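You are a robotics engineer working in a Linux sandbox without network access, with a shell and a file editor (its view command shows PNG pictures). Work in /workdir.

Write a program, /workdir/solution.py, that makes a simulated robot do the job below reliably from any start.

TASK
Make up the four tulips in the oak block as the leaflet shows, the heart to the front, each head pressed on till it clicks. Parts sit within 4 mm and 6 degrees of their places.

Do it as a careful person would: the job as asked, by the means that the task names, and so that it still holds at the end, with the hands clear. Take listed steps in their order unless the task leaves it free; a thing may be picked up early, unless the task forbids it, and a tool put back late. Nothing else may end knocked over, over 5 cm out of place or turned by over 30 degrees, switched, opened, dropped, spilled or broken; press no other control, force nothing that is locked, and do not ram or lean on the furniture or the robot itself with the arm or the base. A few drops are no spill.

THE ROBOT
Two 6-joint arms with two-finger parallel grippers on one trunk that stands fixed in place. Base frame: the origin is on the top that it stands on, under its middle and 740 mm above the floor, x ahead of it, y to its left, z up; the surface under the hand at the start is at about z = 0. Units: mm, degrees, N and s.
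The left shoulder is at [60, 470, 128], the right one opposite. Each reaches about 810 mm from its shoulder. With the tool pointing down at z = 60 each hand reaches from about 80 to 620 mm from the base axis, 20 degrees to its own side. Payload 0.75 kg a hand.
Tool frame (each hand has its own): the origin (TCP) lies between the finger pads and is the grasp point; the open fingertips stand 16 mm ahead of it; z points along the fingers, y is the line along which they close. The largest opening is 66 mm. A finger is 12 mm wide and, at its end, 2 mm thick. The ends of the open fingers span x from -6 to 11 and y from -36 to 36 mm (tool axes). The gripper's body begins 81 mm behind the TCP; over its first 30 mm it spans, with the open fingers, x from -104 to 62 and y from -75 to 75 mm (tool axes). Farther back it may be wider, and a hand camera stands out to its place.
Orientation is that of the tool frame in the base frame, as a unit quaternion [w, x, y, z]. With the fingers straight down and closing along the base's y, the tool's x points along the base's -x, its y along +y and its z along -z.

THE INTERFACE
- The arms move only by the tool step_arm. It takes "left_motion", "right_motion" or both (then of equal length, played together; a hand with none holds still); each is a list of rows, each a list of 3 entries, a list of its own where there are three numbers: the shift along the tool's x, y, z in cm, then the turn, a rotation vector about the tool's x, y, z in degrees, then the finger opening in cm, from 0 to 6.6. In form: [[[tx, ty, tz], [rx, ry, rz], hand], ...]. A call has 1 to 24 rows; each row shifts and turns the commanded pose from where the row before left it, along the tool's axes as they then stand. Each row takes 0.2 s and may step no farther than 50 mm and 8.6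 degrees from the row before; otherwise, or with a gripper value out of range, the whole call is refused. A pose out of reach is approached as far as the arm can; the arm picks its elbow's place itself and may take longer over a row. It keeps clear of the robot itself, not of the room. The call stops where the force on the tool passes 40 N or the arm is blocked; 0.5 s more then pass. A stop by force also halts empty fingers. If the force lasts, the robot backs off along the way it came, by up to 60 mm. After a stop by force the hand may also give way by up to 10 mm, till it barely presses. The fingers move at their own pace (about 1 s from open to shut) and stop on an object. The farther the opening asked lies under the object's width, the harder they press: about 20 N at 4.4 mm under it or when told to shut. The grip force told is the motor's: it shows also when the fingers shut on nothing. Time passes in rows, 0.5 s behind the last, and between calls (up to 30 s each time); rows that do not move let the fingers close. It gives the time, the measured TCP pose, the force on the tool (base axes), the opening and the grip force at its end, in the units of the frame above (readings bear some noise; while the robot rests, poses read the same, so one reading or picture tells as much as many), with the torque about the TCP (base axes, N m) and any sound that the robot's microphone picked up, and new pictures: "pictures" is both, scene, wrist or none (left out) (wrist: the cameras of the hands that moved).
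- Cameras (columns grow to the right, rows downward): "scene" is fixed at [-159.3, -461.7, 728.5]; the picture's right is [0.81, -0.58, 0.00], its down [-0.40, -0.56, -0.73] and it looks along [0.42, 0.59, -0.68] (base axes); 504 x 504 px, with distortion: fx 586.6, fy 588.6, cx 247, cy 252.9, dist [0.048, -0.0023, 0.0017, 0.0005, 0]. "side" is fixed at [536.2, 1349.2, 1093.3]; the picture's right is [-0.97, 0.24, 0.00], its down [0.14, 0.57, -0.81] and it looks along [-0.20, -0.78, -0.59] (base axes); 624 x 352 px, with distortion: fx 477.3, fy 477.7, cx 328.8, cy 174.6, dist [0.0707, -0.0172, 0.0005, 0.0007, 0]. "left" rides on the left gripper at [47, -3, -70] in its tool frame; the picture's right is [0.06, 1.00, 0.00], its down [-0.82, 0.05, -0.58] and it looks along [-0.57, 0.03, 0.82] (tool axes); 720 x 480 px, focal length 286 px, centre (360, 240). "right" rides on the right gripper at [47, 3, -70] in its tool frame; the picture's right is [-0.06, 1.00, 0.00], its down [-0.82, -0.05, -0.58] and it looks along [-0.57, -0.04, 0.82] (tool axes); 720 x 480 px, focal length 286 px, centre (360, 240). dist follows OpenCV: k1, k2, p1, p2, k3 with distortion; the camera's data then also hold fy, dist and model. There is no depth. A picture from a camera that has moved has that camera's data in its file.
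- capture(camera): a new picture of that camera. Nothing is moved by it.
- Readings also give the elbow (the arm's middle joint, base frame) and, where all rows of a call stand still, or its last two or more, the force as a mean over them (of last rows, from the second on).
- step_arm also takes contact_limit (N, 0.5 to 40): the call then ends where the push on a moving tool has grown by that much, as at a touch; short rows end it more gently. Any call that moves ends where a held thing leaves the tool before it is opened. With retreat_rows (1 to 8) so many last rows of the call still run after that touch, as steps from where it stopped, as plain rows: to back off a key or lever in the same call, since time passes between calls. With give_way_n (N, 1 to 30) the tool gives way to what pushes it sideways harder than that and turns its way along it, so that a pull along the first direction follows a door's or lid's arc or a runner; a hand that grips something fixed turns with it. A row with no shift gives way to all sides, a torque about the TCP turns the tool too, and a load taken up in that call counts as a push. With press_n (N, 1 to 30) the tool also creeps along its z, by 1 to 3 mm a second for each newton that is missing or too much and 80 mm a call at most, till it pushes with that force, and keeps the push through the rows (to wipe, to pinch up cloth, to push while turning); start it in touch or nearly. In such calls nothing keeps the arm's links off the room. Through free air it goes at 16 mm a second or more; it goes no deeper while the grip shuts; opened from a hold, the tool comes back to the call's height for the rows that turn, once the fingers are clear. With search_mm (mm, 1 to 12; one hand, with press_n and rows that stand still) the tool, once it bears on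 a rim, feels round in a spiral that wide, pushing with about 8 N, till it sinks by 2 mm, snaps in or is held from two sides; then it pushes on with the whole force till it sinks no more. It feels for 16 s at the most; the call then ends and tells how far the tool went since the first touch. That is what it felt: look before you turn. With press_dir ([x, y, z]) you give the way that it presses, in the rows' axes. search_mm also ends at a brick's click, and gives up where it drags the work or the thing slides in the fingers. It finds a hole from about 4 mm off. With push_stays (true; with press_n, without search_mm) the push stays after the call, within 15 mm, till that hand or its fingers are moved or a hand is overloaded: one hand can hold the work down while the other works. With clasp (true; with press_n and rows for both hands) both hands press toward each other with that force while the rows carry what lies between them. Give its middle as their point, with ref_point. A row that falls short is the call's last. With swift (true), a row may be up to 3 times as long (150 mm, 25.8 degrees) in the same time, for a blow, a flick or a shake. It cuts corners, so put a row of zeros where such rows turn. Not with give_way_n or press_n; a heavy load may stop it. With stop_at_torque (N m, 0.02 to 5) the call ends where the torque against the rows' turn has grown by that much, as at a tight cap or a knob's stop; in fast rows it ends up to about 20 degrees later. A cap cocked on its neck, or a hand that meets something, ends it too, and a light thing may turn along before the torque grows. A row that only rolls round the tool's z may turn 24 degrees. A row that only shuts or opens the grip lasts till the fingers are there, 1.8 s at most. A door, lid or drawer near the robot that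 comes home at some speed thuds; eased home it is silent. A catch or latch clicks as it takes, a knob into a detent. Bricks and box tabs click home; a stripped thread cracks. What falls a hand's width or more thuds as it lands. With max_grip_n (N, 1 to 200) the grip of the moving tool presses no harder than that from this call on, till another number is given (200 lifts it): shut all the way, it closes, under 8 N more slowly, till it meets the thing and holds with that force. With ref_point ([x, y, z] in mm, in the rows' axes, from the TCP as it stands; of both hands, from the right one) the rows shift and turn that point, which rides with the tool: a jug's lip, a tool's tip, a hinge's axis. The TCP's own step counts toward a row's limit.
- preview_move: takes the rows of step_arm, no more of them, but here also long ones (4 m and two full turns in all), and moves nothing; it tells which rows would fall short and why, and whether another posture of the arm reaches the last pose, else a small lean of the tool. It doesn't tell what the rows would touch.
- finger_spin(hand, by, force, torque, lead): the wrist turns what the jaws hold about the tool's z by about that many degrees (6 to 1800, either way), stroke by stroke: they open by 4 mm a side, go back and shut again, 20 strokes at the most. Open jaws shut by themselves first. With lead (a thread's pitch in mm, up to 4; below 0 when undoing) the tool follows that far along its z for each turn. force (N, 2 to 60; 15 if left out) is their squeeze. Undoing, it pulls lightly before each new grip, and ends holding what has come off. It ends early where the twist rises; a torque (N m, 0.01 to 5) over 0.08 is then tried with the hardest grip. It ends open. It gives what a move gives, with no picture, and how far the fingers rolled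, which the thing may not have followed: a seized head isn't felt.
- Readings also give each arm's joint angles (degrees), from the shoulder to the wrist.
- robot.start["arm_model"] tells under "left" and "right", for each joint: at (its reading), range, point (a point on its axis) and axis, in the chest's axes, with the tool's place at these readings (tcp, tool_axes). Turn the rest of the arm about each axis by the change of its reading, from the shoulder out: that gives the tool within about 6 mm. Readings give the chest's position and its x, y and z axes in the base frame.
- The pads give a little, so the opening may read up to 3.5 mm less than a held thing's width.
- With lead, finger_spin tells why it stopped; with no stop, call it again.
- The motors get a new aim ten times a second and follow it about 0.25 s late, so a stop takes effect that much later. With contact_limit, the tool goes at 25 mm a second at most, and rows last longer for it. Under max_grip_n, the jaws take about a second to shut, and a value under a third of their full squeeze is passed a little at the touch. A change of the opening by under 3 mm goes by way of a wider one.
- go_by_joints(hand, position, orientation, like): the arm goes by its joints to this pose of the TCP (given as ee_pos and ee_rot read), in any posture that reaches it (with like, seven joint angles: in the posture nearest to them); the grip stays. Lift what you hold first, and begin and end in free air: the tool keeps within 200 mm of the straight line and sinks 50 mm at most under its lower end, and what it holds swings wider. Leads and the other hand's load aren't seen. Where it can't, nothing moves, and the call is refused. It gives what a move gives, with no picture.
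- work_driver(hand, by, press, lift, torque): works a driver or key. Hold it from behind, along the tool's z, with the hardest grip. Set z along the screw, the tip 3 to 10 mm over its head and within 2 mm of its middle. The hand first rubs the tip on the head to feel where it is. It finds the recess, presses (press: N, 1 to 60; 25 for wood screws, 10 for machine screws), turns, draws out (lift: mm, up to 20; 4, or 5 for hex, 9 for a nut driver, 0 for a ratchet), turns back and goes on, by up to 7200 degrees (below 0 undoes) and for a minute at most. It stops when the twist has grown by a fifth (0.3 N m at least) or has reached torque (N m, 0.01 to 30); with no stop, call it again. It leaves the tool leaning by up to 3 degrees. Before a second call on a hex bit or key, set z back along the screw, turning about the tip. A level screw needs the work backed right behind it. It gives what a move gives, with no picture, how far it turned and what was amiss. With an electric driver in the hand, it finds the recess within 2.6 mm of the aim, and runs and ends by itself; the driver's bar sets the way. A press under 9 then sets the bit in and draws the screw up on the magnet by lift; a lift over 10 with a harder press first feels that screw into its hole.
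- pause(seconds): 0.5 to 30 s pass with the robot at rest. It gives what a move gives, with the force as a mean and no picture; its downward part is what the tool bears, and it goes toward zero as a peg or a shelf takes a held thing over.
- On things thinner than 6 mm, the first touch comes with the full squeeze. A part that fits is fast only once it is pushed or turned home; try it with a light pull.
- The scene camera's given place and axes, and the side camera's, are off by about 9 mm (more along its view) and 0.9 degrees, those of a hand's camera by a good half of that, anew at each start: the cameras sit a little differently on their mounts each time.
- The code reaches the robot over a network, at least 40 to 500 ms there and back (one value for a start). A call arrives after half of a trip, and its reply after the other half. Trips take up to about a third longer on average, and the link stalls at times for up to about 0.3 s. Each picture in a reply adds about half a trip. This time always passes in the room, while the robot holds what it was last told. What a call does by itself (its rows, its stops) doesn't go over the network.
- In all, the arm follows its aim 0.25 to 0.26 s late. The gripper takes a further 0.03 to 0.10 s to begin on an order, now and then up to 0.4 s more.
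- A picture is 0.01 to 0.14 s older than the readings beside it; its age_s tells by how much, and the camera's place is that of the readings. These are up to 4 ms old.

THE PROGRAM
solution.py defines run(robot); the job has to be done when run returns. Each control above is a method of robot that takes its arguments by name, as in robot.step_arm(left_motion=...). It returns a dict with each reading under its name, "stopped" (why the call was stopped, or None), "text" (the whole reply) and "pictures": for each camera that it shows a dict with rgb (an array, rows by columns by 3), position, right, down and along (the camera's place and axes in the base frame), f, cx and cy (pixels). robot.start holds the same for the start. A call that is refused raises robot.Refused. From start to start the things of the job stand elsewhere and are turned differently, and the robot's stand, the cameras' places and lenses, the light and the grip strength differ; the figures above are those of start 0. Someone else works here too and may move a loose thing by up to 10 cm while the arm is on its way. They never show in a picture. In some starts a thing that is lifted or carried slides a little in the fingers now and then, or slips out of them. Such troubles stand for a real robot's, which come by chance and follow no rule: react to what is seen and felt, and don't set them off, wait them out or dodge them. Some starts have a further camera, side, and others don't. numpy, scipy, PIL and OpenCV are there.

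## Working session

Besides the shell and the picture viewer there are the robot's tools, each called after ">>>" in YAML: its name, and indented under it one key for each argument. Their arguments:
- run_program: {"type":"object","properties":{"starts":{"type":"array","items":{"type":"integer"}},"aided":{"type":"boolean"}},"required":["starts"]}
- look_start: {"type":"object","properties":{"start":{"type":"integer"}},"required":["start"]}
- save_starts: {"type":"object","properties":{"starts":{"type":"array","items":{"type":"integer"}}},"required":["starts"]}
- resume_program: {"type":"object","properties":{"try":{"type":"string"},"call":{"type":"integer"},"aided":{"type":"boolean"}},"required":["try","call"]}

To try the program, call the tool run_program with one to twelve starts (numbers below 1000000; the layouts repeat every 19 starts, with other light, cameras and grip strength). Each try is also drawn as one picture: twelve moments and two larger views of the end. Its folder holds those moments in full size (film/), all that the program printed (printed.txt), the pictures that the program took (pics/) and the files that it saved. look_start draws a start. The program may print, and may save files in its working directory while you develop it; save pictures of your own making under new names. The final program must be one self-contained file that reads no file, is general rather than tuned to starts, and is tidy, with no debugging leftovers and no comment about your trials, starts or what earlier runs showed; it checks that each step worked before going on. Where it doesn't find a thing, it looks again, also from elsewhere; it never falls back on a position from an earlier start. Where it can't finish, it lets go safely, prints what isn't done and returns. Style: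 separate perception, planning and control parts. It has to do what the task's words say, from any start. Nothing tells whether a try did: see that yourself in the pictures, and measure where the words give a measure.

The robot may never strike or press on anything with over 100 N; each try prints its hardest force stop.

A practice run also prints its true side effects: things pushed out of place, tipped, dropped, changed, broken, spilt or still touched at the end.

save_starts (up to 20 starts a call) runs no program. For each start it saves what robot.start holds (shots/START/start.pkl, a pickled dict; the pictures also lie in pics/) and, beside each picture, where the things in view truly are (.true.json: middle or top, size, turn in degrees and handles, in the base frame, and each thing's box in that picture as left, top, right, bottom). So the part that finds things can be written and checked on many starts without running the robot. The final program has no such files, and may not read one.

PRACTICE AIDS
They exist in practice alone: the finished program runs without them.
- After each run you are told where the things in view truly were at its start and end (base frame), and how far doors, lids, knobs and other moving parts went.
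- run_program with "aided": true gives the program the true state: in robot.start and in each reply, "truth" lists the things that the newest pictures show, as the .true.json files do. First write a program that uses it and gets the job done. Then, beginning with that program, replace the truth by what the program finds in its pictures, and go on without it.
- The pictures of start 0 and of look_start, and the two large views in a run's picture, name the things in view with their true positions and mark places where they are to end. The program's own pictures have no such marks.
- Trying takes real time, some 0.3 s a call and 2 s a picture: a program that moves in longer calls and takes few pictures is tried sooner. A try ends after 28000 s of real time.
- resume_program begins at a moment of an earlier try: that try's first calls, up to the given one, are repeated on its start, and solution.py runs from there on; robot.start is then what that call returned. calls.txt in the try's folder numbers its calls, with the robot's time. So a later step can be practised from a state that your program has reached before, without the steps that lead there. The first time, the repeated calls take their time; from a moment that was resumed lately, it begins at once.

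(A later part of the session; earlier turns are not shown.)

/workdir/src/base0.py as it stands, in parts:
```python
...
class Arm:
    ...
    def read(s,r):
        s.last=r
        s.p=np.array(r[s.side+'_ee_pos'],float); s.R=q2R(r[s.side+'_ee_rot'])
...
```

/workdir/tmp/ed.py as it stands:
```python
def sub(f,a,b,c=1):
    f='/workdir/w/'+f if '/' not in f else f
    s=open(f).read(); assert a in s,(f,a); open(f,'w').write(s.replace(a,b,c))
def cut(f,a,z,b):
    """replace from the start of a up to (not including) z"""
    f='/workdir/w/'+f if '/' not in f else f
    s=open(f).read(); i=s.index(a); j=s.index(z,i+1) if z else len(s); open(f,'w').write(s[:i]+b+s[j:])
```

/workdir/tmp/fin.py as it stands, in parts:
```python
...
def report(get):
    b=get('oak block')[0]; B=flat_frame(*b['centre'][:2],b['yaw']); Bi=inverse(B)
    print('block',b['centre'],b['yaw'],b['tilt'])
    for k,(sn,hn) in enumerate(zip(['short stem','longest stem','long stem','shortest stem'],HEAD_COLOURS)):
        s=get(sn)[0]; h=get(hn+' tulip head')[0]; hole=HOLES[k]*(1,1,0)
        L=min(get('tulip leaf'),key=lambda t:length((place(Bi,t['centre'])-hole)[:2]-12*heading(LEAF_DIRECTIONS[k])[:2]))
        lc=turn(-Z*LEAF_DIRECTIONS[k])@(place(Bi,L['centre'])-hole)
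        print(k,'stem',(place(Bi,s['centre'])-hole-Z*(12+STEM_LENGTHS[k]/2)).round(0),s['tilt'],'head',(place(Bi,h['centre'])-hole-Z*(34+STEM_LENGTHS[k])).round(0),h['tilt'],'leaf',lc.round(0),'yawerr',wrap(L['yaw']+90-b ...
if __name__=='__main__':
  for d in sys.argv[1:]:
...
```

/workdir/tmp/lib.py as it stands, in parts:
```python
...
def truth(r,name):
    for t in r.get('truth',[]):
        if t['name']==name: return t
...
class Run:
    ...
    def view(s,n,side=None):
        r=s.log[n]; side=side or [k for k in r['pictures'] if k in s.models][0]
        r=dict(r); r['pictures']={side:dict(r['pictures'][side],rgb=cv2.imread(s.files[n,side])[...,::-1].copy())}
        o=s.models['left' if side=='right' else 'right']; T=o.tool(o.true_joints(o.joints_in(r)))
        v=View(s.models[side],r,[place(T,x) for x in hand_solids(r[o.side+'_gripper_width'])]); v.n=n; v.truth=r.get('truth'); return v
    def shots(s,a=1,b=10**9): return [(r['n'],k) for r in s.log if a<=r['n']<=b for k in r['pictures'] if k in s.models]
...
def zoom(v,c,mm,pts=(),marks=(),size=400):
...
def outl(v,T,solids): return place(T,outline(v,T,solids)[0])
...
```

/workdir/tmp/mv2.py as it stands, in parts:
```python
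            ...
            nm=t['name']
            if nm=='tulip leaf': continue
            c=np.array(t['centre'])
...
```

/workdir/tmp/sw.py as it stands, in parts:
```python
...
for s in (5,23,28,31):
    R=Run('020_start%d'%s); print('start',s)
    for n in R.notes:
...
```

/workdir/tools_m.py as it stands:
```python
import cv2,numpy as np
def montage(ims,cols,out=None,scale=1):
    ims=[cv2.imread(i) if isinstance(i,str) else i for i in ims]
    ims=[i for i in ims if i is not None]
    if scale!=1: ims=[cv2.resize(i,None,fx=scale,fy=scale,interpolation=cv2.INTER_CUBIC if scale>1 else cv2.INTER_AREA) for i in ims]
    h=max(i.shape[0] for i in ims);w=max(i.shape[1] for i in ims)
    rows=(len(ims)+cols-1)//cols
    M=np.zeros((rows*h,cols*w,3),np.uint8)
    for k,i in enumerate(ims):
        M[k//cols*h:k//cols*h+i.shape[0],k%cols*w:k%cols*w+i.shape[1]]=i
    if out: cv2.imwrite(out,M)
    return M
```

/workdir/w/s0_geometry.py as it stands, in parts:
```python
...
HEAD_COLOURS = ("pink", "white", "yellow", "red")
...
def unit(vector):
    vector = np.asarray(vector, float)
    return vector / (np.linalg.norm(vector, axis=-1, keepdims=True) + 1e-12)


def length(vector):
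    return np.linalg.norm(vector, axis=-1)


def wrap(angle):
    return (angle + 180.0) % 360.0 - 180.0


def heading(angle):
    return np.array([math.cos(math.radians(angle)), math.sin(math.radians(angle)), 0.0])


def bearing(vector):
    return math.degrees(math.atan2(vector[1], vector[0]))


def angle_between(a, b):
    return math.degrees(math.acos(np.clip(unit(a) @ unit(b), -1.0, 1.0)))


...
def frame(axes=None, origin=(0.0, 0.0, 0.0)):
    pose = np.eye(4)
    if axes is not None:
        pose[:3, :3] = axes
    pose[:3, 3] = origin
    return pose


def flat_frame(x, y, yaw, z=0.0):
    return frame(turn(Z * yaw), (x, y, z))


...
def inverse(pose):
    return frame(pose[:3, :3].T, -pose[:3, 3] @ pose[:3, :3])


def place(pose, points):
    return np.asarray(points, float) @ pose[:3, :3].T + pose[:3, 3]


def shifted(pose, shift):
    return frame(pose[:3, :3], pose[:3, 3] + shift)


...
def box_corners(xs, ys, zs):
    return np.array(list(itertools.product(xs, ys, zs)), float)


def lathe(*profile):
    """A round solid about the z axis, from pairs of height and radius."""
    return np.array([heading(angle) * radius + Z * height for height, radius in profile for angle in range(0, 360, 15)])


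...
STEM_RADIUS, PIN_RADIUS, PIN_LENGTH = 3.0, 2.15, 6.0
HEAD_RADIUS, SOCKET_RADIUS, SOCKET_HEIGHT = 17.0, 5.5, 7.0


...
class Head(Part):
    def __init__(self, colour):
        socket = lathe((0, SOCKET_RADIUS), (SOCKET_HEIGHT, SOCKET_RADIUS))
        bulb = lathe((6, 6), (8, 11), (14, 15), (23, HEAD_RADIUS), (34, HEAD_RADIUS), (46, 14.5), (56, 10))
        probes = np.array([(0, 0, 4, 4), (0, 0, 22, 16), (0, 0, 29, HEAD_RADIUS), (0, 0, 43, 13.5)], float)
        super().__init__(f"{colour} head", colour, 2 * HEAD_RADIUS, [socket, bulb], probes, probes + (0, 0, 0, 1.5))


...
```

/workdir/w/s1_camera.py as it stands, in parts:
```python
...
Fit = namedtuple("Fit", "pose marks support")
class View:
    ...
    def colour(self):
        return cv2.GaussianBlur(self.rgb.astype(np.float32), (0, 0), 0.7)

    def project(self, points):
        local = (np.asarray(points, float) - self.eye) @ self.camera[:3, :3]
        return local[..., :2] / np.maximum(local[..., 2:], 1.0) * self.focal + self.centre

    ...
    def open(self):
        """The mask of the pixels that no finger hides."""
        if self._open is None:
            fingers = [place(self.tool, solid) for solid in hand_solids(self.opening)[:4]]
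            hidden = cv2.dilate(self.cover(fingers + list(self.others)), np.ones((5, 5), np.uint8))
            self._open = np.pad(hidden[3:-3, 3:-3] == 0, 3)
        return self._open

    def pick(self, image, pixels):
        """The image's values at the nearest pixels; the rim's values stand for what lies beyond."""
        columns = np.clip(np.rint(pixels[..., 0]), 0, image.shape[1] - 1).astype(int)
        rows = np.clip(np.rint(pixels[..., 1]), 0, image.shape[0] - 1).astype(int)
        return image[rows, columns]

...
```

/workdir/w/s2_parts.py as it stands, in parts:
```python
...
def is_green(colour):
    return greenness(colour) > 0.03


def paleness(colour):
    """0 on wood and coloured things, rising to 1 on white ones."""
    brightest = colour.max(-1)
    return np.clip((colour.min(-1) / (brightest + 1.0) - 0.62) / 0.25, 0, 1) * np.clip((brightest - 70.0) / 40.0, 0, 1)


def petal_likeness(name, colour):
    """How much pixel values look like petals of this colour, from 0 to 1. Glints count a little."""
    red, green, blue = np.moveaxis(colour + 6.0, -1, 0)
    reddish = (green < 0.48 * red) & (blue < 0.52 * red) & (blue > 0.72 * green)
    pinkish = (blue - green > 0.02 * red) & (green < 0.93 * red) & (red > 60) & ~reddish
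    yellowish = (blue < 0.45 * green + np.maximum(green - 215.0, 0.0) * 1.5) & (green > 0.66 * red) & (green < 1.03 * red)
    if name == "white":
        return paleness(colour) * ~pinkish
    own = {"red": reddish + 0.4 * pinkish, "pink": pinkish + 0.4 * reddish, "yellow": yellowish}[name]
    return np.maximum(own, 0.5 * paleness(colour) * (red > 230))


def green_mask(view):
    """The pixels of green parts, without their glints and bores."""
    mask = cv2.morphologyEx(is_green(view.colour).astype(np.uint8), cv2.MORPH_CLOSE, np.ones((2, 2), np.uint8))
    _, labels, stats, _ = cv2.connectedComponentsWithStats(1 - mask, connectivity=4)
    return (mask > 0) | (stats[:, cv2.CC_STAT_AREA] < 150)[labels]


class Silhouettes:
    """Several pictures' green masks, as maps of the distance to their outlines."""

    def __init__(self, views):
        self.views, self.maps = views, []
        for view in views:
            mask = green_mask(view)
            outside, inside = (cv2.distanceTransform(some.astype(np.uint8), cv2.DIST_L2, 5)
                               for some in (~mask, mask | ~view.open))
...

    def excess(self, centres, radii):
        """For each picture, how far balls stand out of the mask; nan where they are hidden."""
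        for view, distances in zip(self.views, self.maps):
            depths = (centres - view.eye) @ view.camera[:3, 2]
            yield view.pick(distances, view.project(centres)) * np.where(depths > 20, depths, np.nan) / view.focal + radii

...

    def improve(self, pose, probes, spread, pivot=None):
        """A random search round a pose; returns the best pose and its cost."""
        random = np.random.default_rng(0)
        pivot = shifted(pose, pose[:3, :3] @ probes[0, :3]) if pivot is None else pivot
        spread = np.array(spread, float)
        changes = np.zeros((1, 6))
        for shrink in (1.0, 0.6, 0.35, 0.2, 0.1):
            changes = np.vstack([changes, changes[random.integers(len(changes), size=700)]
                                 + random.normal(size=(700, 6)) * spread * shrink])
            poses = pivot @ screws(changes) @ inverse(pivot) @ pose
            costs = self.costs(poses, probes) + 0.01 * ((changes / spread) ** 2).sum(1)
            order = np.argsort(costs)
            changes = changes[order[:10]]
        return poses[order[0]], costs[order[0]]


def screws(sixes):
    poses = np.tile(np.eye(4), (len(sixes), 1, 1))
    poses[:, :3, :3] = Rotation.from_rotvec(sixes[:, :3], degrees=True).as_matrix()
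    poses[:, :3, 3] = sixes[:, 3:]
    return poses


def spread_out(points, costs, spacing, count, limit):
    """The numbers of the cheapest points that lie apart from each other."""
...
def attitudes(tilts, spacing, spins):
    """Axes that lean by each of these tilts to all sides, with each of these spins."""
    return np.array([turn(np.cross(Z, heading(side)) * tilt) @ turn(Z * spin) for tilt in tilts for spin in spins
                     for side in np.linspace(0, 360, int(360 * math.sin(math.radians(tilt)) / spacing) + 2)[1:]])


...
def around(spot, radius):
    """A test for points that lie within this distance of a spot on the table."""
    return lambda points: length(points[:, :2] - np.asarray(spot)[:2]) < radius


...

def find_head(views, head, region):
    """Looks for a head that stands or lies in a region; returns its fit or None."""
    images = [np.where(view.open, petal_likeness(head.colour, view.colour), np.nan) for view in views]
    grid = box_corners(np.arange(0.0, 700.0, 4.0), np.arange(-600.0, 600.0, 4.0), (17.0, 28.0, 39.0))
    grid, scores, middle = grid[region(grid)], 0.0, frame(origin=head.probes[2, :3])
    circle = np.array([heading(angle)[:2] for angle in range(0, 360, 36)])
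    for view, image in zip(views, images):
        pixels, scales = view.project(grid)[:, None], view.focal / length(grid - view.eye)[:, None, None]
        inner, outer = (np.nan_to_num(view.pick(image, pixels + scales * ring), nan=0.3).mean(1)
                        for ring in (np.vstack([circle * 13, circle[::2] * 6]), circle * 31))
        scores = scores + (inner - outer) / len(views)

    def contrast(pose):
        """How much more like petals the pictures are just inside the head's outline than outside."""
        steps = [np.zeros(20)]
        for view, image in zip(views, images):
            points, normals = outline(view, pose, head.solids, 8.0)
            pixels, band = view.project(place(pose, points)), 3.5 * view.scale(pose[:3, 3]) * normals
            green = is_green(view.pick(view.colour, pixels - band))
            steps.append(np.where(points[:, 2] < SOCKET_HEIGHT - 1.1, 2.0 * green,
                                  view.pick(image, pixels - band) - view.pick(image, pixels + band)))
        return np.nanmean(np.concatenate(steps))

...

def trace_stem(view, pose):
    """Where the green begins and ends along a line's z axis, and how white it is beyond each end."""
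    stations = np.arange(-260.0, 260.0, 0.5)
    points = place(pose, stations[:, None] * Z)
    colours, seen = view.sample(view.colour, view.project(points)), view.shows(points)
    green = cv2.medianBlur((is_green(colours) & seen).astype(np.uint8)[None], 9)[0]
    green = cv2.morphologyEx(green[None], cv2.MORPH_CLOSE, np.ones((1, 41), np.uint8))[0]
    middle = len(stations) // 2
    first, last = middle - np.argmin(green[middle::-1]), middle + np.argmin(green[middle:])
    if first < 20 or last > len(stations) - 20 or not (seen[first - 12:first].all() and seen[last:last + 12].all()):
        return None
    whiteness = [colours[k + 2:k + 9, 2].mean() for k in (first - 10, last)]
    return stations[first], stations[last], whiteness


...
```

```bash
cd /workdir/tmp; cat > drops.py <<'E'
from lib import *
NAMES={'161':'short stem','211':'longest stem','186':'long stem','136':'shortest stem'}
def events():
    for s in (0,20,22,25,26,27,32,35):
        R=Run('020_start%d'%s)
        for n in R.notes:
            if n[1]=='DROP':
                name,spot,n0,n1,n2=n[2:7]
                tn=NAMES.get(name[:3]) or ('tulip leaf' if 'leaf' in name else name.replace(' head',' tulip head'))
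                if tn=='tulip leaf':
                    before=[t['centre'] for t in R.log[0]['truth'] if t['name']==tn]
                    L=[t for r in R.log[n0:n2+1] for t in r.get('truth') or [] if t['name']==tn]
                    L=[t for t in L if min(length(np.subtract(t['centre'],b)) for b in before)>5]
                    t=min(L,key=lambda t:length((t['centre']-spot)[:2]),default=None)
                else:
                    t=next((truth(r,tn) for r in R.log[n0:n2+1][::-1] if truth(r,tn)),None)
                yield s,R,name,spot,n0,n1,n2,t
if __name__=='__main__':
    for s,R,name,spot,n0,n1,n2,t in events():
        print(s,name,spot.round(0),n0,n1,n2,t and (t['centre'],t['yaw'],t['tilt']),t and round(length((t['centre']-spot)[:2])))
E
python3 drops.py
```

```text
0 211 mm stem [305. 258. 153.] 93 99 107 ([307.0, 258.0, 20.0], -107.0, 100) 2
0 leaf 1 [261.  64. 179.] 120 129 136 ([287.0, 87.0, 50.0], -46.0, 75) 35
0 136 mm stem [273. 145.  86.] 156 163 171 ([272.0, 146.0, 47.0], -108.0, 90) 2
0 yellow head [ 220. -194.  100.] 185 192 200 ([211.0, -223.0, 26.0], 158.0, 88) 30
0 leaf 2 [376. -51. 196.] 214 221 228 ([425.0, -24.0, 6.0], 3.0, 75) 56
20 211 mm stem [366. 203. 119.] 85 92 100 ([365.0, 182.0, 3.0], 98.0, 90) 21
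20 leaf 1 [355. -60. 168.] 115 122 130 ([399.0, -65.0, 6.0], -57.0, 81) 44
20 white head [318. -11. 188.] 143 149 156 ([414.0, 42.0, 60.0], -158.0, 98) 110
20 186 mm stem [390.  17. 138.] 171 180 187 ([394.0, -45.0, 3.0], 98.0, 90) 62
20 pink head [ 252. -187.  131.] 201 208 217 ([244.0, -77.0, 16.0], -29.0, 98) 110
20 leaf 2 [ 329. -166.  133.] 229 236 245 ([362.0, -154.0, 16.0], -95.0, 81) 35
22 211 mm stem [309. 332. 118.] 85 92 101 ([322.0, 331.0, 26.0], -66.0, 90) 13
22 leaf 1 [373. -87. 164.] 116 123 131 ([463.0, -142.0, 6.0], 52.0, 116) 106
22 white head [ 224. -120.  110.] 143 152 160 ([199.0, -149.0, 26.0], -111.0, 98) 38
22 186 mm stem [394. 202.  91.] 173 180 189 ([407.0, 204.0, 3.0], 86.0, 90) 13
22 yellow head [218. -61. 166.] 203 210 218 ([230.0, -22.0, 16.0], -173.0, 98) 41
25 211 mm stem [343. 283.  75.] 81 88 97 ([356.0, 270.0, 23.0], 135.0, 87) 18
25 leaf 1 [334. -20. 179.] 113 120 127 ([376.0, -47.0, 6.0], 34.0, 116) 50
25 white head [305.  43. 160.] 139 147 154 ([339.0, 60.0, 60.0], 58.0, 98) 38
25 186 mm stem [354. 245.  86.] 167 174 182 ([358.0, 241.0, 26.0], -78.0, 90) 6
25 red head [ 239. -159.  142.] 197 203 212 ([234.0, -164.0, 39.0], 64.0, 0) 7
26 211 mm stem [349. 370. 156.] 210 218 226 ([337.0, 362.0, 24.0], -80.0, 87) 14
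26 leaf 1 [ 462. -107.  124.] 242 248 255 ([498.0, -101.0, 16.0], -87.0, 81) 36
26 white head [408. -36. 110.] 271 279 288 ([404.0, -37.0, 39.0], 112.0, 0) 4
26 186 mm stem [359. 323. 164.] 303 310 318 ([361.0, 321.0, 26.0], -74.0, 91) 3
26 yellow head [349.  52. 151.] 332 340 347 ([318.0, 70.0, 16.0], -136.0, 98) 36
26 leaf 2 [505. -45. 107.] 363 372 379 ([542.0, -41.0, 14.0], -78.0, 82) 37
27 161 mm stem [273.  32. 164.] 91 99 106 ([304.0, 54.0, 3.0], -89.0, 90) 38
27 leaf 1 [276. -61. 131.] 120 127 135 ([318.0, -63.0, 50.0], -91.0, 75) 42
27 white head [ 329. -217.  128.] 147 155 163 ([335.0, -215.0, 39.0], 71.0, 0) 7
27 136 mm stem [254.  19. 157.] 177 185 192 ([277.0, 28.0, 3.0], -73.0, 90) 25
27 pink head [265. -34. 111.] 209 216 223 ([297.0, -36.0, 60.0], -124.0, 98) 32
27 leaf 2 [ 358. -284.  163.] 237 243 253 ([373.0, -281.0, 16.0], -139.0, 116) 16
32 211 mm stem [336. 122. 141.] 91 98 106 ([343.0, 122.0, 3.0], -71.0, 90) 7
32 leaf 1 [ 301. -119.  132.] 121 128 137 ([340.0, -110.0, 6.0], -85.0, 81) 40
32 white head [ 261. -114.  132.] 151 157 166 ([288.0, -146.0, 16.0], 62.0, 98) 42
32 186 mm stem [324. 110. 164.] 180 187 195 ([352.0, 114.0, 8.0], -100.0, 93) 28
32 red head [ 226. -288.  105.] 209 215 224 ([216.0, -331.0, 17.0], -26.0, 99) 44
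32 leaf 2 [ 413. -268.  112.] 236 244 252 ([445.0, -269.0, 6.0], -82.0, 81) 32
35 161 mm stem [345. 124.  81.] 89 96 103 ([346.0, 122.0, 3.0], -56.0, 90) 2
35 leaf 1 [ 355. -205.  186.] 117 123 132 ([378.0, -204.0, 17.0], -74.0, 73) 23
35 white head [328. -78. 104.] 147 154 161 ([355.0, -83.0, 60.0], -86.0, 98) 27
35 186 mm stem [301. 163.  91.] 175 182 192 ([299.0, 161.0, 21.0], -63.0, 90) 3
35 red head [ 269. -153.  168.] 206 212 221 ([263.0, -148.0, 19.0], 14.0, 60) 8
35 leaf 2 [ 350. -220.  151.] 233 239 247 ([334.0, -222.0, 26.0], -81.0, 65) 16
```

```bash
cd /workdir/tmp; cat > d1.py <<'E'
from drops import *
ims=[]
for s,R,name,spot,n0,n1,n2,t in events():
    if name=='white head':
        for n,k in R.shots(n1+1,n2)[:3]: ims.append(zoom(R.view(n,k),np.array(t['centre']),70,size=230))
for run,a,b in (('020_start0',55,76),('020_start5',55,76)):
    R=Run(run); p=[n for n in R.notes if n[1]=='parts'][0]; t=truth(R.log[0],'white tulip head')
    print([T[:3,3] for nm,T in p[2] if nm=='white head'],t['centre'])
    for n,k in R.shots(1,p[0])[-3:]: ims.append(zoom(R.view(n,k),np.array(t['centre']),70,size=230))
rows=[np.hstack(ims[i:i+6]) for i in range(0,len(ims)-5,6)]
cv2.imwrite('a.png',np.vstack(rows))
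E
python3 d1.py
```

```text
[array([ 270.53, -165.02,   12.27])] [268.0, -165.0, 39.0]
[array([ 359.3 , -178.98,    8.94])] [355.0, -183.0, 39.0]
```

View /workdir/tmp/a.png

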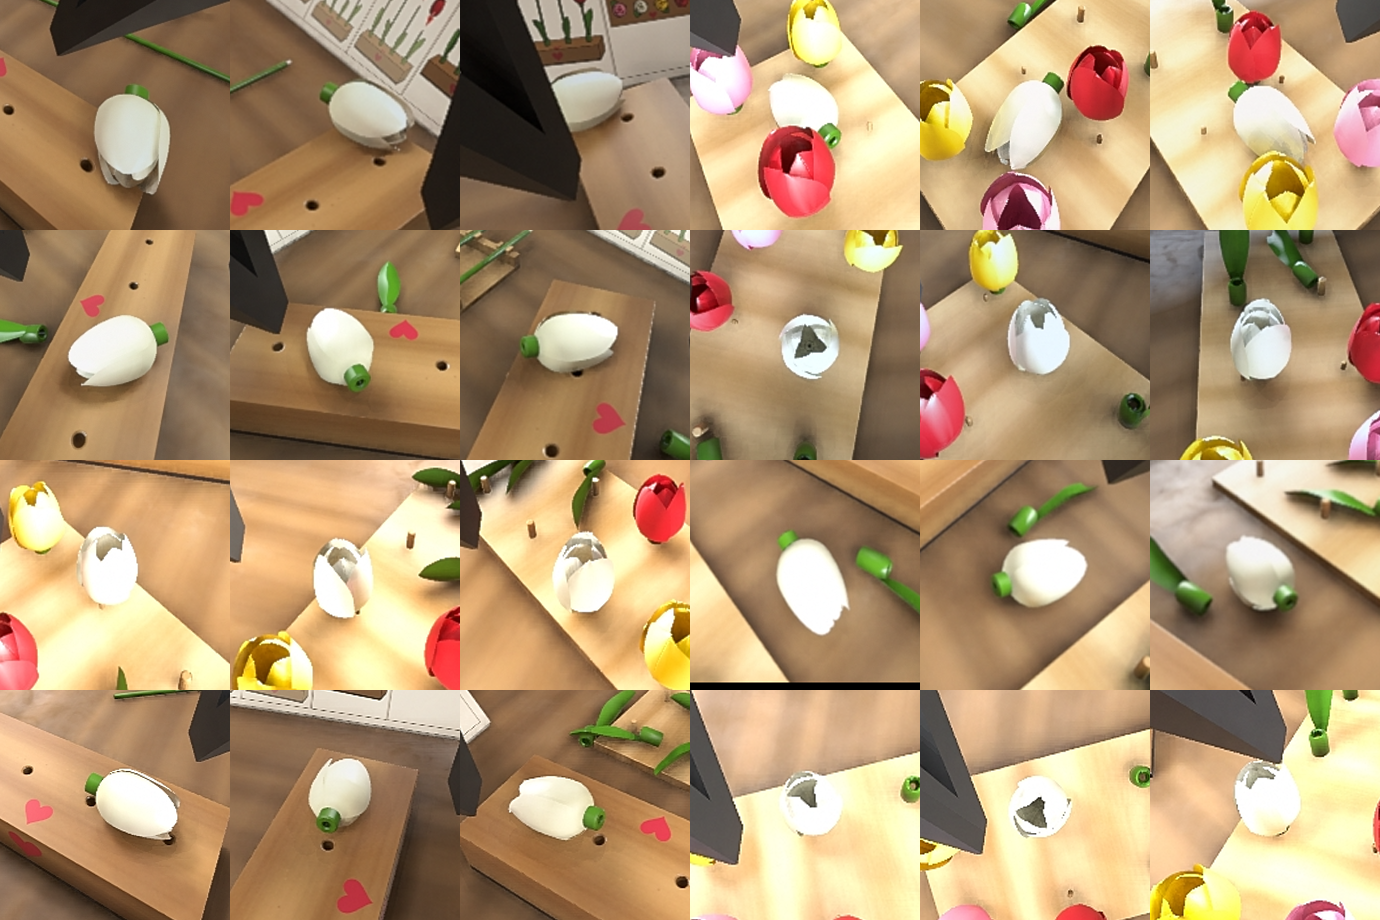

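```bash
cd /workdir; cp -r w w_020; cat tmp/ed.py; cat > tmp/e1.py <<'E'
exec(open('/workdir/tmp/ed.py').read())
sub('s0_geometry.py','''HEAD_RADIUS, SOCKET_RADIUS, SOCKET_HEIGHT = 17.0, 5.5, 7.0
''','''HEAD_RADIUS, SOCKET_RADIUS, SOCKET_HEIGHT, HEAD_MIDDLE = 17.0, 5.5, 7.0, 29.0
# Heights and radii of a head's petals, and the tilt at which a head lies on them.
BULB = np.array([(6, 6), (8, 11), (14, 15), (23, HEAD_RADIUS), (34, HEAD_RADIUS), (46, 14.5), (56, 10)], float)
HEAD_LYING = 98.0
''')
sub('s0_geometry.py','''        bulb = lathe((6, 6), (8, 11), (14, 15), (23, HEAD_RADIUS), (34, HEAD_RADIUS), (46, 14.5), (56, 10))
        probes = np.array([(0, 0, 4, 4), (0, 0, 22, 16), (0, 0, 29, HEAD_RADIUS), (0, 0, 43, 13.5)], float)
        super().__init__(f"{colour} head", colour, 2 * HEAD_RADIUS, [socket, bulb], probes, probes + (0, 0, 0, 1.5))''','''        probes = np.array([(0, 0, HEAD_MIDDLE, HEAD_RADIUS), (0, 0, 4, 4), (0, 0, 22, 16), (0, 0, 43, 13.5)], float)
        super().__init__(f"{colour} head", colour, 2 * HEAD_RADIUS, [socket, lathe(*BULB)], probes, probes + (0, 0, 0, 1.5))''')
f='s2_parts.py'
sub(f,'''        return paleness(colour) * ~pinkish
''','''        return np.clip(2.0 * blue / np.maximum(red, green) - 1.0, 0, 1) * np.clip((red - 60.0) / 40.0, 0, 1) * ~(pinkish & (green < 0.88 * red))
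''')
cut(f,'class Silhouettes:','    def excess(','''class Evidence:
    """Maps, made from several pictures, by which costs(poses, probes) judges many poses of a part at once."""

    def improve(self, pose, probes, spread, pivot=None):
        """A random search round a pose; returns the best pose and its cost."""
        random = np.random.default_rng(0)
        pivot = shifted(pose, pose[:3, :3] @ probes[0, :3]) if pivot is None else pivot
        spread = np.array(spread, float)
        changes = np.zeros((1, 6))
        for shrink in (1.0, 0.6, 0.35, 0.2, 0.1):
            changes = np.vstack([changes, changes[random.integers(len(changes), size=700)]
                                 + random.normal(size=(700, 6)) * spread * shrink])
            poses = pivot @ screws(changes) @ inverse(pivot) @ pose
            costs = self.costs(poses, probes) + 0.01 * ((changes / spread) ** 2).sum(1)
            order = np.argsort(costs)
            changes = changes[order[:10]]
        return poses[order[0]], costs[order[0]]


class Petals(Evidence):
    """Maps of how much several pictures look like one head's petals."""

    AROUND = np.array([heading(angle)[:2] for angle in range(0, 360, 20)])

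    def __init__(self, views, colour):
        self.views = views
        self.maps = [np.where(view.open, petal_likeness(colour, view.colour), np.nan) for view in views]
        self.greens = [np.where(view.open, is_green(view.colour), 0.5) for view in views]

    def costs(self, poses, _probes=None):
        """From 0 where petals fill a head's outline and end at it, to 3 where nothing is to be seen of it."""
        axes, feet, scores = poses[:, None, :3, 2], poses[:, None, :3, 3], []
        for view, image, green in zip(self.views, self.maps, self.greens):
            sight = unit(feet + HEAD_MIDDLE * axes - view.eye)
            right = unit(np.cross(view.camera[:3, 1], sight))
            outward = self.AROUND[:, :1] * right + self.AROUND[:, 1:] * np.cross(sight, right)
            lengthwise = (outward * axes).sum(-1, keepdims=True)
            radial = outward - lengthwise * axes
            section = BULB[(lengthwise * BULB[:, 0] + length(radial)[..., None] * BULB[:, 1]).argmax(-1)]
            rim = feet + section[..., :1] * axes + section[..., 1:] * unit(radial)
            inner, near_in, near_out, outer = (view.pick(image, view.project(rim + outward * band)) for band in (-4.5, -1.5, 1.5, 4.5))
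            steps = np.clip(np.stack([inner - outer, near_in - near_out]) / 0.2, -1, 1)
            # The socket shows unless the petals are turned toward the camera.
            bare = np.clip(((sight * axes).sum(-1)[:, 0] + 0.6) / 0.3, 0, 1)
            socket = view.pick(green, view.project(feet + 2.5 * axes + 3.0 * outward[:, ::3])).mean(1)
            scores.append(0.8 * np.nan_to_num(steps, nan=0.35).mean((0, 2)) + 0.2 * (bare * socket + (1 - bare) * 0.6))
        return 3.0 * (1.0 - np.mean(scores, 0))

    def seeds(self, region, count):
        """The places in a region that look most like the middle of a head."""
        grid = box_corners(np.arange(0.0, 700.0, 5.0), np.arange(-600.0, 600.0, 5.0), [0.0])
        grid = np.vstack([grid[region(grid)] + Z * height for height in (16.0, 27.0, 39.0, 60.0)])
        scores = np.zeros(len(grid))
        for view, image in zip(self.views, self.maps):
            pixels, scales = view.project(grid)[:, None], view.focal / length(grid - view.eye)[:, None, None]
            inner, outer = (view.pick(image, pixels + scales * self.AROUND[::2] * radius) for radius in (11.0, 31.0))
            scores += np.nan_to_num(np.clip((inner - outer) / 0.3, -1, 1), nan=0.2).mean(1) / len(self.views)
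        return grid[spread_out(grid, -scores, 20.0, count, -0.25)]


class Silhouettes(Evidence):
    """Several pictures' green masks, as maps of the distance to their outlines."""

    def __init__(self, views):
        self.views, self.maps = views, []
        for view in views:
            mask = green_mask(view)
            outside, inside = (cv2.distanceTransform(some.astype(np.uint8), cv2.DIST_L2, 5)
                               for some in (~mask, mask | ~view.open))
            self.maps.append(np.where(view.open, np.where(mask, 0.5 - inside, outside - 0.5), np.nan))

''')
s=open('/workdir/w/'+f).read()
a=s.rindex('\n    def improve(self'); b=s.index('\n\ndef screws(')
open('/workdir/w/'+f,'w').write(s[:a]+s[b:])
cut(f,'def find_head(','def trace_stem(','''def find_head(views, head, region):
    """Looks for a head that stands, lies or leans in a region; returns its fit or None."""
    petals, back, found = Petals(views, head.colour), frame(origin=-Z * HEAD_MIDDLE), []
    for seed, (tilts, play, rarity) in itertools.product(petals.seeds(region, 3), (
            ([0], 1.5, 0.0), ([HEAD_LYING], 2.0, 0.0), ([25, 50, 75, 130, 175], 8.0, 0.2))):
        poses = np.array([frame(axes, seed) @ back for axes in attitudes(tilts, 15, [0])])
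        pose = poses[petals.costs(poses).argmin()]
        pivot = flat_frame(*seed[:2], bearing(pose[:3, 2]), seed[2])
        pose, cost = petals.improve(pose, head.probes, [play, play, 12, 4, 4, 4], pivot)
        found.append((cost + rarity, pose))
    cost, pose = min(found, key=lambda pair: pair[0], default=(3.0, None))
    return Fit(pose, [], 1.0 - cost / 3.0) if cost < 2.0 else None


''')
E
python3 tmp/e1.py; cat > tmp/d2.py <<'E'
from drops import *
def show(tag,fit,t,T0):
    if fit is None: print(tag,'NONE',t['centre'],t['tilt']); return
    c=place(fit.pose,Z*29); tilt=angle_between(fit.pose[:3,2],Z); e=c-t['centre']
    hd=wrap(2*(bearing(fit.pose[:3,2])-t['yaw']-90))/2 if t['tilt']>30 else 0
    bad=length(e)>9 or abs(tilt-t['tilt'])>9 or abs(hd)>9
    if bad or 'v' in sys.argv: print(tag,'s%.2f'%fit.support,e.round(0),'tilt %.0f/%d'%(tilt,t['tilt']),'head %.0f'%hd,'%.1fs'%(time.time()-T0),'BAD'*int(bad))
    S.append((fit.support,abs(tilt-t['tilt']),abs(hd)))
S=[]
for s,R,name,spot,n0,n1,n2,t in events():
    if 'head' in name:
        for a,b,reg in((n0,n1,around(spot,200)),(n1,n2,around(t['centre'],90))):
            V=[R.view(*x) for x in R.shots(a+1,b)]; T0=time.time()
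            show('%d %s %d'%(s,name,a),find_head(V,Head(name.split()[0]),reg),t,T0)
print(np.percentile(S,[0,10,50,90,100],axis=0).T); S=[]
for s in (0,20,22,25,26,27,32,35,5,23,28,31):
    R=Run('020_start%d'%s); p=[n for n in R.notes if n[1]=='parts'][0]; sh=R.shots(1,p[0])
    mid=np.median([truth(R.log[0],c+' tulip head')['centre'] for c in HEAD_COLOURS],0)
    for V,reg,tag in(([R.view(*x) for x in sh[-4:]],around(mid,130),'near'),([R.view(*x) for x in sh[-7:-4]],around((310,-180),260),'far')):
        for c in HEAD_COLOURS:
            T0=time.time(); show('%d %s %s'%(s,c,tag),find_head(V,Head(c),reg),truth(R.log[0],c+' tulip head'),T0)
print(np.percentile(S,[0,10,50,90,100],axis=0).T)
E
cd tmp; time python3 d2.py
```

```text
def sub(f,a,b,c=1):
    f='/workdir/w/'+f if '/' not in f else f
    s=open(f).read(); assert a in s,(f,a); open(f,'w').write(s.replace(a,b,c))
def cut(f,a,z,b):
    """replace from the start of a up to (not including) z"""
    f='/workdir/w/'+f if '/' not in f else f
    s=open(f).read(); i=s.index(a); j=s.index(z,i+1) if z else len(s); open(f,'w').write(s[:i]+b+s[j:])
0 yellow head 185 s0.81 [ 2. -3.  2.] tilt 99/88 head 4 0.8s BAD
0 yellow head 192 s0.77 [ 1. -3.  0.] tilt 99/88 head 6 0.9s BAD
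20 white head 143 s0.81 [12. -6. -0.] tilt 98/98 head 2 0.9s BAD
20 white head 149 s0.75 [11. -5.  0.] tilt 99/98 head -4 0.7s BAD
20 pink head 201 s0.85 [  10. -141.   23.] tilt 0/98 head 14 0.9s BAD
20 pink head 208 s0.69 [ 9. -1. -3.] tilt 97/98 head 20 1.0s BAD
22 white head 143 s0.91 [-4.  3.  1.] tilt 100/98 head 22 0.9s BAD
22 white head 152 s0.67 [-9.  2. -1.] tilt 32/98 head 12 0.9s BAD
22 yellow head 203 s0.76 [ -36. -124.   10.] tilt 101/98 head 80 1.0s BAD
22 yellow head 210 s0.84 [-3.  5. -2.] tilt 97/98 head -22 1.0s BAD
25 white head 139 s0.95 [1. 3. 2.] tilt 99/98 head 9 0.8s BAD
27 pink head 209 s0.87 [-4. -2.  1.] tilt 97/98 head 18 0.8s BAD
27 pink head 216 s0.61 [ 2. -6.  1.] tilt 95/98 head -12 0.8s BAD
32 white head 151 s0.95 [4. 1. 1.] tilt 100/98 head 10 0.9s BAD
32 white head 157 s0.93 [ 4.  0. -0.] tilt 97/98 head 15 0.7s BAD
32 red head 209 s0.80 [-48.  47.  25.] tilt 1/99 head 33 0.8s BAD
32 red head 215 s0.85 [-48.  47.  26.] tilt 2/99 head -41 0.8s BAD
35 white head 147 s0.92 [9. 5. 2.] tilt 101/98 head 2 0.9s BAD
35 white head 154 s0.91 [9. 6. 2.] tilt 100/98 head -1 0.9s BAD
35 red head 206 s0.74 [ -93. -106.   23.] tilt 0/60 head -16 1.0s BAD
35 red head 212 s0.72 [ 7.  6. -1.] tilt 48/60 head -11 0.8s BAD
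[[ 0.61  0.71  0.83  0.93  0.95]
 [ 0.07  0.61  2.06 69.26 98.34]
 [ 0.    0.    8.82 23.03 79.85]]
0 pink near s0.86 [74.  8.  2.] tilt 1/0 head 0 1.1s BAD
0 yellow near s0.61 [65. 26.  4.] tilt 1/0 head 0 1.2s BAD
20 pink near s0.89 [79.  6.  0.] tilt 2/0 head 0 1.5s BAD
20 pink far s0.78 [78.  1. 10.] tilt 26/0 head 0 1.1s BAD
20 white far s0.82 [ 8. -4.  4.] tilt 1/0 head 0 0.7s BAD
20 yellow far s0.78 [ 8. -2.  2.] tilt 2/0 head 0 0.9s BAD
22 pink near s0.80 [79.  4. -2.] tilt 1/0 head 0 1.0s BAD
25 pink near s0.88 [70. 11.  2.] tilt 1/0 head 0 1.0s BAD
25 pink far s0.91 [70. 11.  2.] tilt 2/0 head 0 0.8s BAD
26 pink near s0.89 [ 53. -30.   2.] tilt 3/0 head 0 1.1s BAD
26 pink far s0.81 [ 53. -30.   2.] tilt 3/0 head 0 1.1s BAD
26 white far s0.88 [-5. -6. 13.] tilt 1/0 head 0 1.0s BAD
26 red far s0.86 [-54.  33.   6.] tilt 2/0 head 0 1.1s BAD
27 yellow near s0.56 [ 57. -20.   1.] tilt 2/0 head 0 1.4s BAD
27 white far s0.78 [-10.  -4.  13.] tilt 1/0 head 0 1.0s BAD
27 red far s0.75 [-8. -2.  5.] tilt 2/0 head 0 1.1s BAD
32 pink near s0.85 [67.  2.  0.] tilt 1/0 head 0 1.4s BAD
32 yellow near s0.58 [68.  2. -2.] tilt 21/0 head 0 1.2s BAD
32 pink far s0.84 [67.  1. -4.] tilt 3/0 head 0 1.0s BAD
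35 pink near s0.88 [74. -4.  1.] tilt 1/0 head 0 1.0s BAD
35 white near s0.85 [8. 4. 3.] tilt 1/0 head 0 0.8s BAD
35 yellow near s0.78 [8. 6. 1.] tilt 2/0 head 0 0.9s BAD
35 red near s0.90 [9. 5. 1.] tilt 1/0 head 0 1.0s BAD
35 pink far s0.91 [74. -5.  1.] tilt 0/0 head 0 0.8s BAD
35 white far s0.86 [8. 4. 4.] tilt 0/0 head 0 0.7s BAD
35 yellow far s0.89 [8. 5. 1.] tilt 1/0 head 0 0.8s BAD
35 red far s0.91 [9. 4. 2.] tilt 1/0 head 0 0.8s BAD
5 pink near s0.88 [ 68. -34.  -0.] tilt 2/0 head 0 1.0s BAD
5 pink far s0.82 [ 68. -35.  -0.] tilt 15/0 head 0 1.1s BAD
5 red far s0.82 [5. 1. 2.] tilt 14/0 head 0 0.8s BAD
23 pink near s0.88 [85. -5.  2.] tilt 1/0 head 0 0.9s BAD
23 red far s0.81 [-82.  -3.  -1.] tilt 1/0 head 0 0.8s BAD
28 pink near s0.76 [71. 15.  2.] tilt 1/0 head 0 1.4s BAD
31 pink near s0.83 [61. 42.  3.] tilt 1/0 head 0 1.0s BAD
31 white near s0.52 [ 64.  -8. -23.] tilt 97/0 head 0 1.0s BAD
31 yellow near s0.52 [60. 22.  5.] tilt 2/0 head 0 1.0s BAD
31 pink far s0.90 [61. 41.  0.] tilt 2/0 head 0 0.8s BAD
31 yellow far s0.69 [59. 22.  5.] tilt 1/0 head 0 0.9s BAD
[[ 0.52  0.74  0.84  0.89  0.91]
 [ 0.12  0.37  1.27  2.6  97.25]
 [ 0.    0.    0.    0.    0.  ]]
real	2m3.315s
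user	2m2.862s
sys	0m0.440s
```

```bash
cd /workdir; cat > tmp/e1.py <<'E'
exec(open('/workdir/tmp/ed.py').read())
f='s2_parts.py'
cut(f,'def petal_likeness(','def green_mask(','''def petal_tints(colour):
    """How much pixel values have the tint of each head, from 0 to 1."""
    red, green, blue = np.moveaxis(colour + 6.0, -1, 0)
    reddish = (green < 0.48 * red) & (blue < 0.52 * red) & (blue > 0.72 * green)
    pinkish = (blue - green > 0.02 * red) & (green < 0.91 * red) & (red > 60) & ~reddish
    yellowish = (blue < 0.45 * green + np.maximum(green - 215.0, 0.0) * 1.5) & (green > 0.66 * red) & (green < 1.03 * red)
    whitish = np.clip(2.0 * blue / np.maximum(red, green) - 1.0, 0, 1) * np.clip((red - 60.0) / 40.0, 0, 1) * ~pinkish
    return {"red": 1.0 * reddish, "pink": 1.0 * pinkish, "yellow": 1.0 * yellowish, "white": whitish}


def petal_likeness(name, colour):
    """How much pixel values look like petals of this colour, from 0 to 1. Glints and shadows count a little."""
    tints = petal_tints(colour)
    if name == "white":
        return tints[name]
    kin = 0.0 if name == "yellow" else 0.4 * (tints["red"] + tints["pink"])
    return np.maximum(np.maximum(tints[name], kin), 0.5 * paleness(colour) * (colour[..., 0] > 225))


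''')
sub(f,'''        self.greens = [np.where(view.open, is_green(view.colour), 0.5) for view in views]
''','''        self.greens = [np.where(view.open, is_green(view.colour), 0.5) for view in views]
        self.tints = []
        for view in views:
            tints = petal_tints(view.colour)
            own = np.minimum(2.0 * tints.pop(colour), 1.0) if colour != "white" else np.minimum(2.0 * tints["white"], 1.0)
            self.tints.append(np.where(view.open, own - sum(tints[name] for name in tints if name != "white"), 0.4))
''')
sub(f,'''            own = np.minimum(2.0 * tints.pop(colour), 1.0) if colour != "white" else np.minimum(2.0 * tints["white"], 1.0)
            self.tints.append(np.where(view.open, own - sum(tints[name] for name in tints if name != "white"), 0.4))
''','''            foreign = sum(tint for name, tint in tints.items() if name not in (colour, "white"))
            self.tints.append(np.where(view.open, np.minimum(2.0 * tints[colour], 1.0) - foreign, 0.4))
''')
sub(f,'''        for view, image, green in zip(self.views, self.maps, self.greens):
            sight''','''        for view, image, green, tint in zip(self.views, self.maps, self.greens, self.tints):
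            sight''')
sub(f,'''            scores.append(0.8 * np.nan_to_num(steps, nan=0.35).mean((0, 2)) + 0.2 * (bare * socket + (1 - bare) * 0.6))
''','''            stain = np.clip(0.5 - view.pick(tint, view.project(rim - 8.0 * outward)).mean(1), 0, 1)
            scores.append(0.8 * np.nan_to_num(steps, nan=0.35).mean((0, 2)) + 0.2 * (bare * socket + (1 - bare) * 0.6) - stain)
''')
sub(f,'''        for view, image in zip(self.views, self.maps):
            pixels, scales = view.project(grid)''','''        for view, image, tint in zip(self.views, self.maps, self.tints):
            pixels, scales = view.project(grid)''')
sub(f,'''            scores += np.nan_to_num(np.clip((inner - outer) / 0.3, -1, 1), nan=0.2).mean(1) / len(self.views)
        return grid[spread_out(grid, -scores, 20.0, count, -0.25)]''','''            stain = np.clip(0.5 - view.pick(tint, pixels + scales * self.AROUND[::2] * 9.0).mean(1), 0, 1)
            scores += (np.nan_to_num(np.clip((inner - outer) / 0.3, -1, 1), nan=0.2).mean(1) - stain) / len(self.views)
        return grid[spread_out(grid, -scores, 20.0, count, -0.2)]''')
E
python3 tmp/e1.py; cd tmp; python3 - <<'E'
s=open('d2.py').read()
s=s.replace("e=c-t['centre']","e=c-t['centre']-(R.block[:3,3]-np.array(truth(R.log[0],'oak block')['centre'])*(1,1,0))").replace("or abs(hd)>9","")
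s=s.replace("    S.append(","    if 'far' not in tag and t['tilt']>30 and len(V) and tag.split()[-1]==str(n1): IM.extend(zoom(v,c,45,[outl(v,fit.pose,Head('red').solids)],size=170) for v in (V+V)[:3])\n    S.append(").replace("S=[]\nfor s,R","S=[]; IM=[]\nfor s,R")
s+="\ncv2.imwrite('a.png',np.vstack([np.hstack((IM+IM)[i:i+9]) for i in range(0,len(IM),9)]))\n"
open('d2.py','w').write(s)
E
time python3 d2.py
```

```text
22 white head 152 s0.66 [-6.  1. -1.] tilt 32/98 head 12 1.0s BAD
26 yellow head 340 s0.64 [ 1. -2. -3.] tilt 1/98 head 30 0.9s BAD
35 red head 206 s0.63 [1. 1. 0.] tilt 2/60 head -82 0.9s BAD
35 red head 212 s0.72 [ 0.  1. -1.] tilt 48/60 head -11 0.9s BAD
[[ 0.56  0.64  0.82  0.93  0.95]
 [ 0.07  0.27  1.36 16.98 96.67]
 [ 0.    0.    9.29 22.06 81.52]]
20 red far s0.82 [-3. -1.  2.] tilt 13/0 head 0 1.4s BAD
26 red far s0.80 [-4. -5.  9.] tilt 3/0 head 0 0.9s BAD
27 pink near s0.52 [ 4. -1. 13.] tilt 0/0 head 0 1.6s BAD
27 pink far s0.72 [ 1. -1.  5.] tilt 23/0 head 0 1.0s BAD
27 white far s0.78 [-3. -3. 13.] tilt 1/0 head 0 0.9s BAD
5 pink far s0.77 [ 6. -3. -0.] tilt 13/0 head 0 0.9s BAD
5 red far s0.81 [ 6. -3.  1.] tilt 15/0 head 0 0.9s BAD
31 white near s0.52 [ 67.  -9. -23.] tilt 97/0 head 0 1.1s BAD
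31 pink far s0.36 [115. -98.  20.] tilt 0/0 head 0 1.2s BAD
[[ 0.36  0.6   0.82  0.89  0.91]
 [ 0.11  0.45  1.16  2.91 97.25]
 [ 0.    0.    0.    0.    0.  ]]
real	2m28.392s
user	2m26.271s
sys	0m2.251s
```

View /workdir/tmp/a.png

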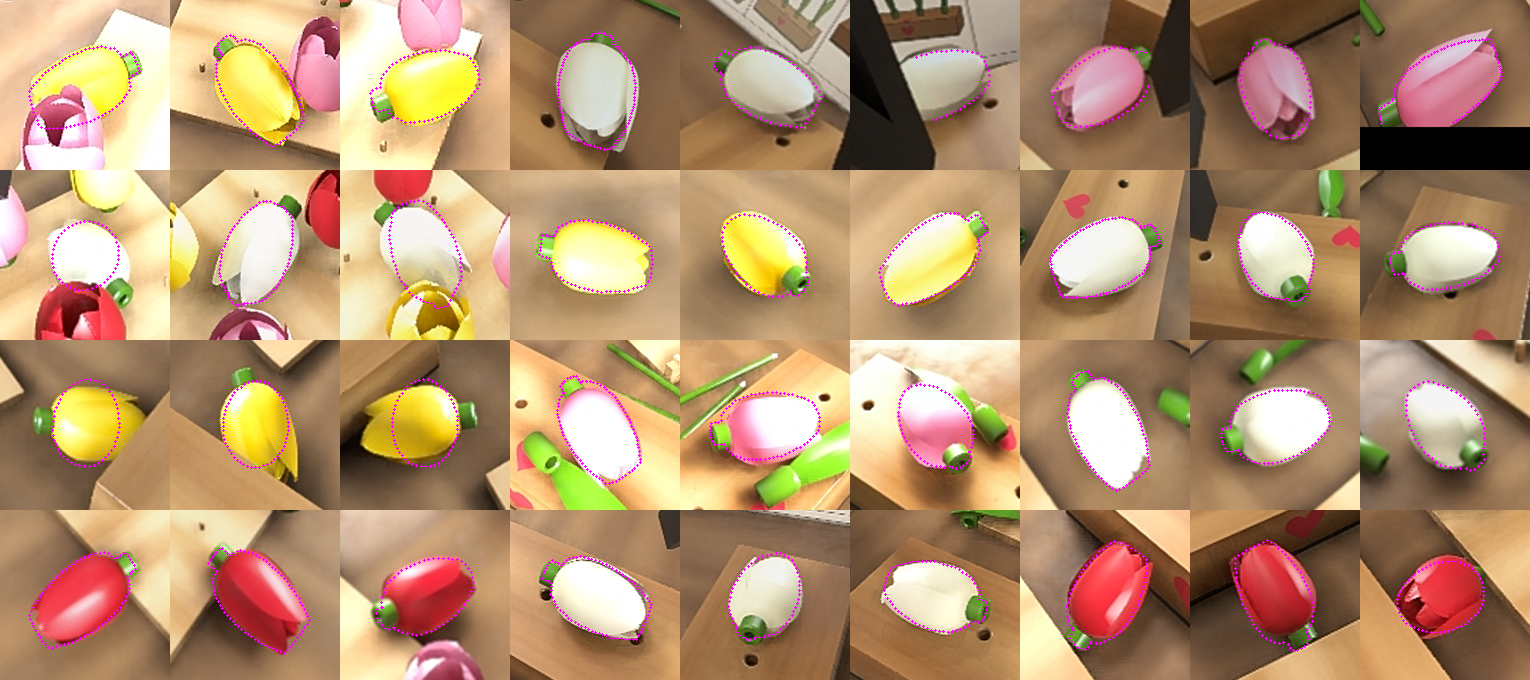

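```bash
cd /workdir; cat > tmp/e1.py <<'E'
exec(open('/workdir/tmp/ed.py').read())
f='s2_parts.py'
cut(f,'def find_head(','def trace_stem(','''def find_head(views, head, region):
    """Looks for a head that stands, lies or leans in a region; returns its fit or None."""
    petals, back, found = Petals(views, head.colour), frame(origin=-Z * HEAD_MIDDLE), []
    for seed, (tilts, play, rarity) in itertools.product(petals.seeds(region, 4), (
            ([0], 1.5, 0.0), ([HEAD_LYING], 2.0, 0.0), ([30, 60, 135, 175], 8.0, 0.3))):
        poses = np.array([frame(axes, seed + shift) for axes in attitudes(tilts, 18, [0]) for shift in box_corners(*[(-5, 0, 5)] * 3)]) @ back
        pose = poses[petals.costs(poses).argmin()]
        middle = place(pose, Z * HEAD_MIDDLE)
        pose, cost = petals.improve(pose, head.probes, [play, play, 10, 3, 3, 3], flat_frame(*middle[:2], 0.0, middle[2]))
        found.append((cost + rarity, pose))
    cost, pose = min(found, key=lambda pair: pair[0], default=(3.0, None))
    return Fit(pose, [], 1.0 - cost / 3.0) if cost < 1.7 else None


''')
E
python3 tmp/e1.py; cd tmp; (time python3 d2.py) 2>&1 | grep -v "^$" | head -24; cat > d3.py <<'E'
from drops import *
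IM=[]
for s,c in ((31,'white'),(27,'pink')):
    R=Run('020_start%d'%s); p=[n for n in R.notes if n[1]=='parts'][0]; sh=R.shots(1,p[0])
    t=truth(R.log[0],c+' tulip head'); V=[R.view(*x) for x in sh[-4:]]; P=Petals(V,c)
    IM.append(np.hstack([zoom(v,np.array(t['centre']),90,size=300) for v in V]))
    row=[]
    for v,m in zip(V,P.maps):
        v.rgb=np.dstack([np.nan_to_num(m*255,nan=60)]*3).astype(np.uint8); row.append(zoom(v,np.array(t['centre']),90,size=300))
    IM.append(np.hstack(row))
cv2.imwrite('b.png',np.vstack(IM))
E
python3 d3.py
```

```text
0 yellow head 185 s0.83 [ 0. -2.  1.] tilt 98/88 head 4 1.7s BAD
35 red head 206 s0.72 [0. 1. 1.] tilt 48/60 head -6 1.6s BAD
[[ 0.65  0.72  0.83  0.93  0.96]
 [ 0.08  0.29  1.67  4.48 12.17]
 [ 0.    0.    6.17 22.79 26.31]]
26 red far s0.80 [-4. -5.  9.] tilt 3/0 head 0 1.6s BAD
27 pink near s0.57 [ 4. -1. 12.] tilt 2/0 head 0 2.2s BAD
27 pink far s0.73 [-0. -3. 14.] tilt 3/0 head 0 1.4s BAD
27 white far s0.80 [-3. -3. 12.] tilt 1/0 head 0 1.2s BAD
5 pink near s0.48 [ 4. -6.  6.] tilt 3/0 head 0 1.9s BAD
5 pink far s0.76 [ 5. -5.  6.] tilt 24/0 head 0 1.9s BAD
28 red far s0.72 [-0. -2.  3.] tilt 22/0 head 0 1.6s BAD
31 pink far NONE [184.0, -345.0, 39.0] 0
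[[ 0.48  0.64  0.83  0.9   0.91]
 [ 0.19  0.48  1.31  2.82 23.86]
 [ 0.    0.    0.    0.    0.  ]]
real	3m27.068s
user	3m25.065s
sys	0m2.116s
```

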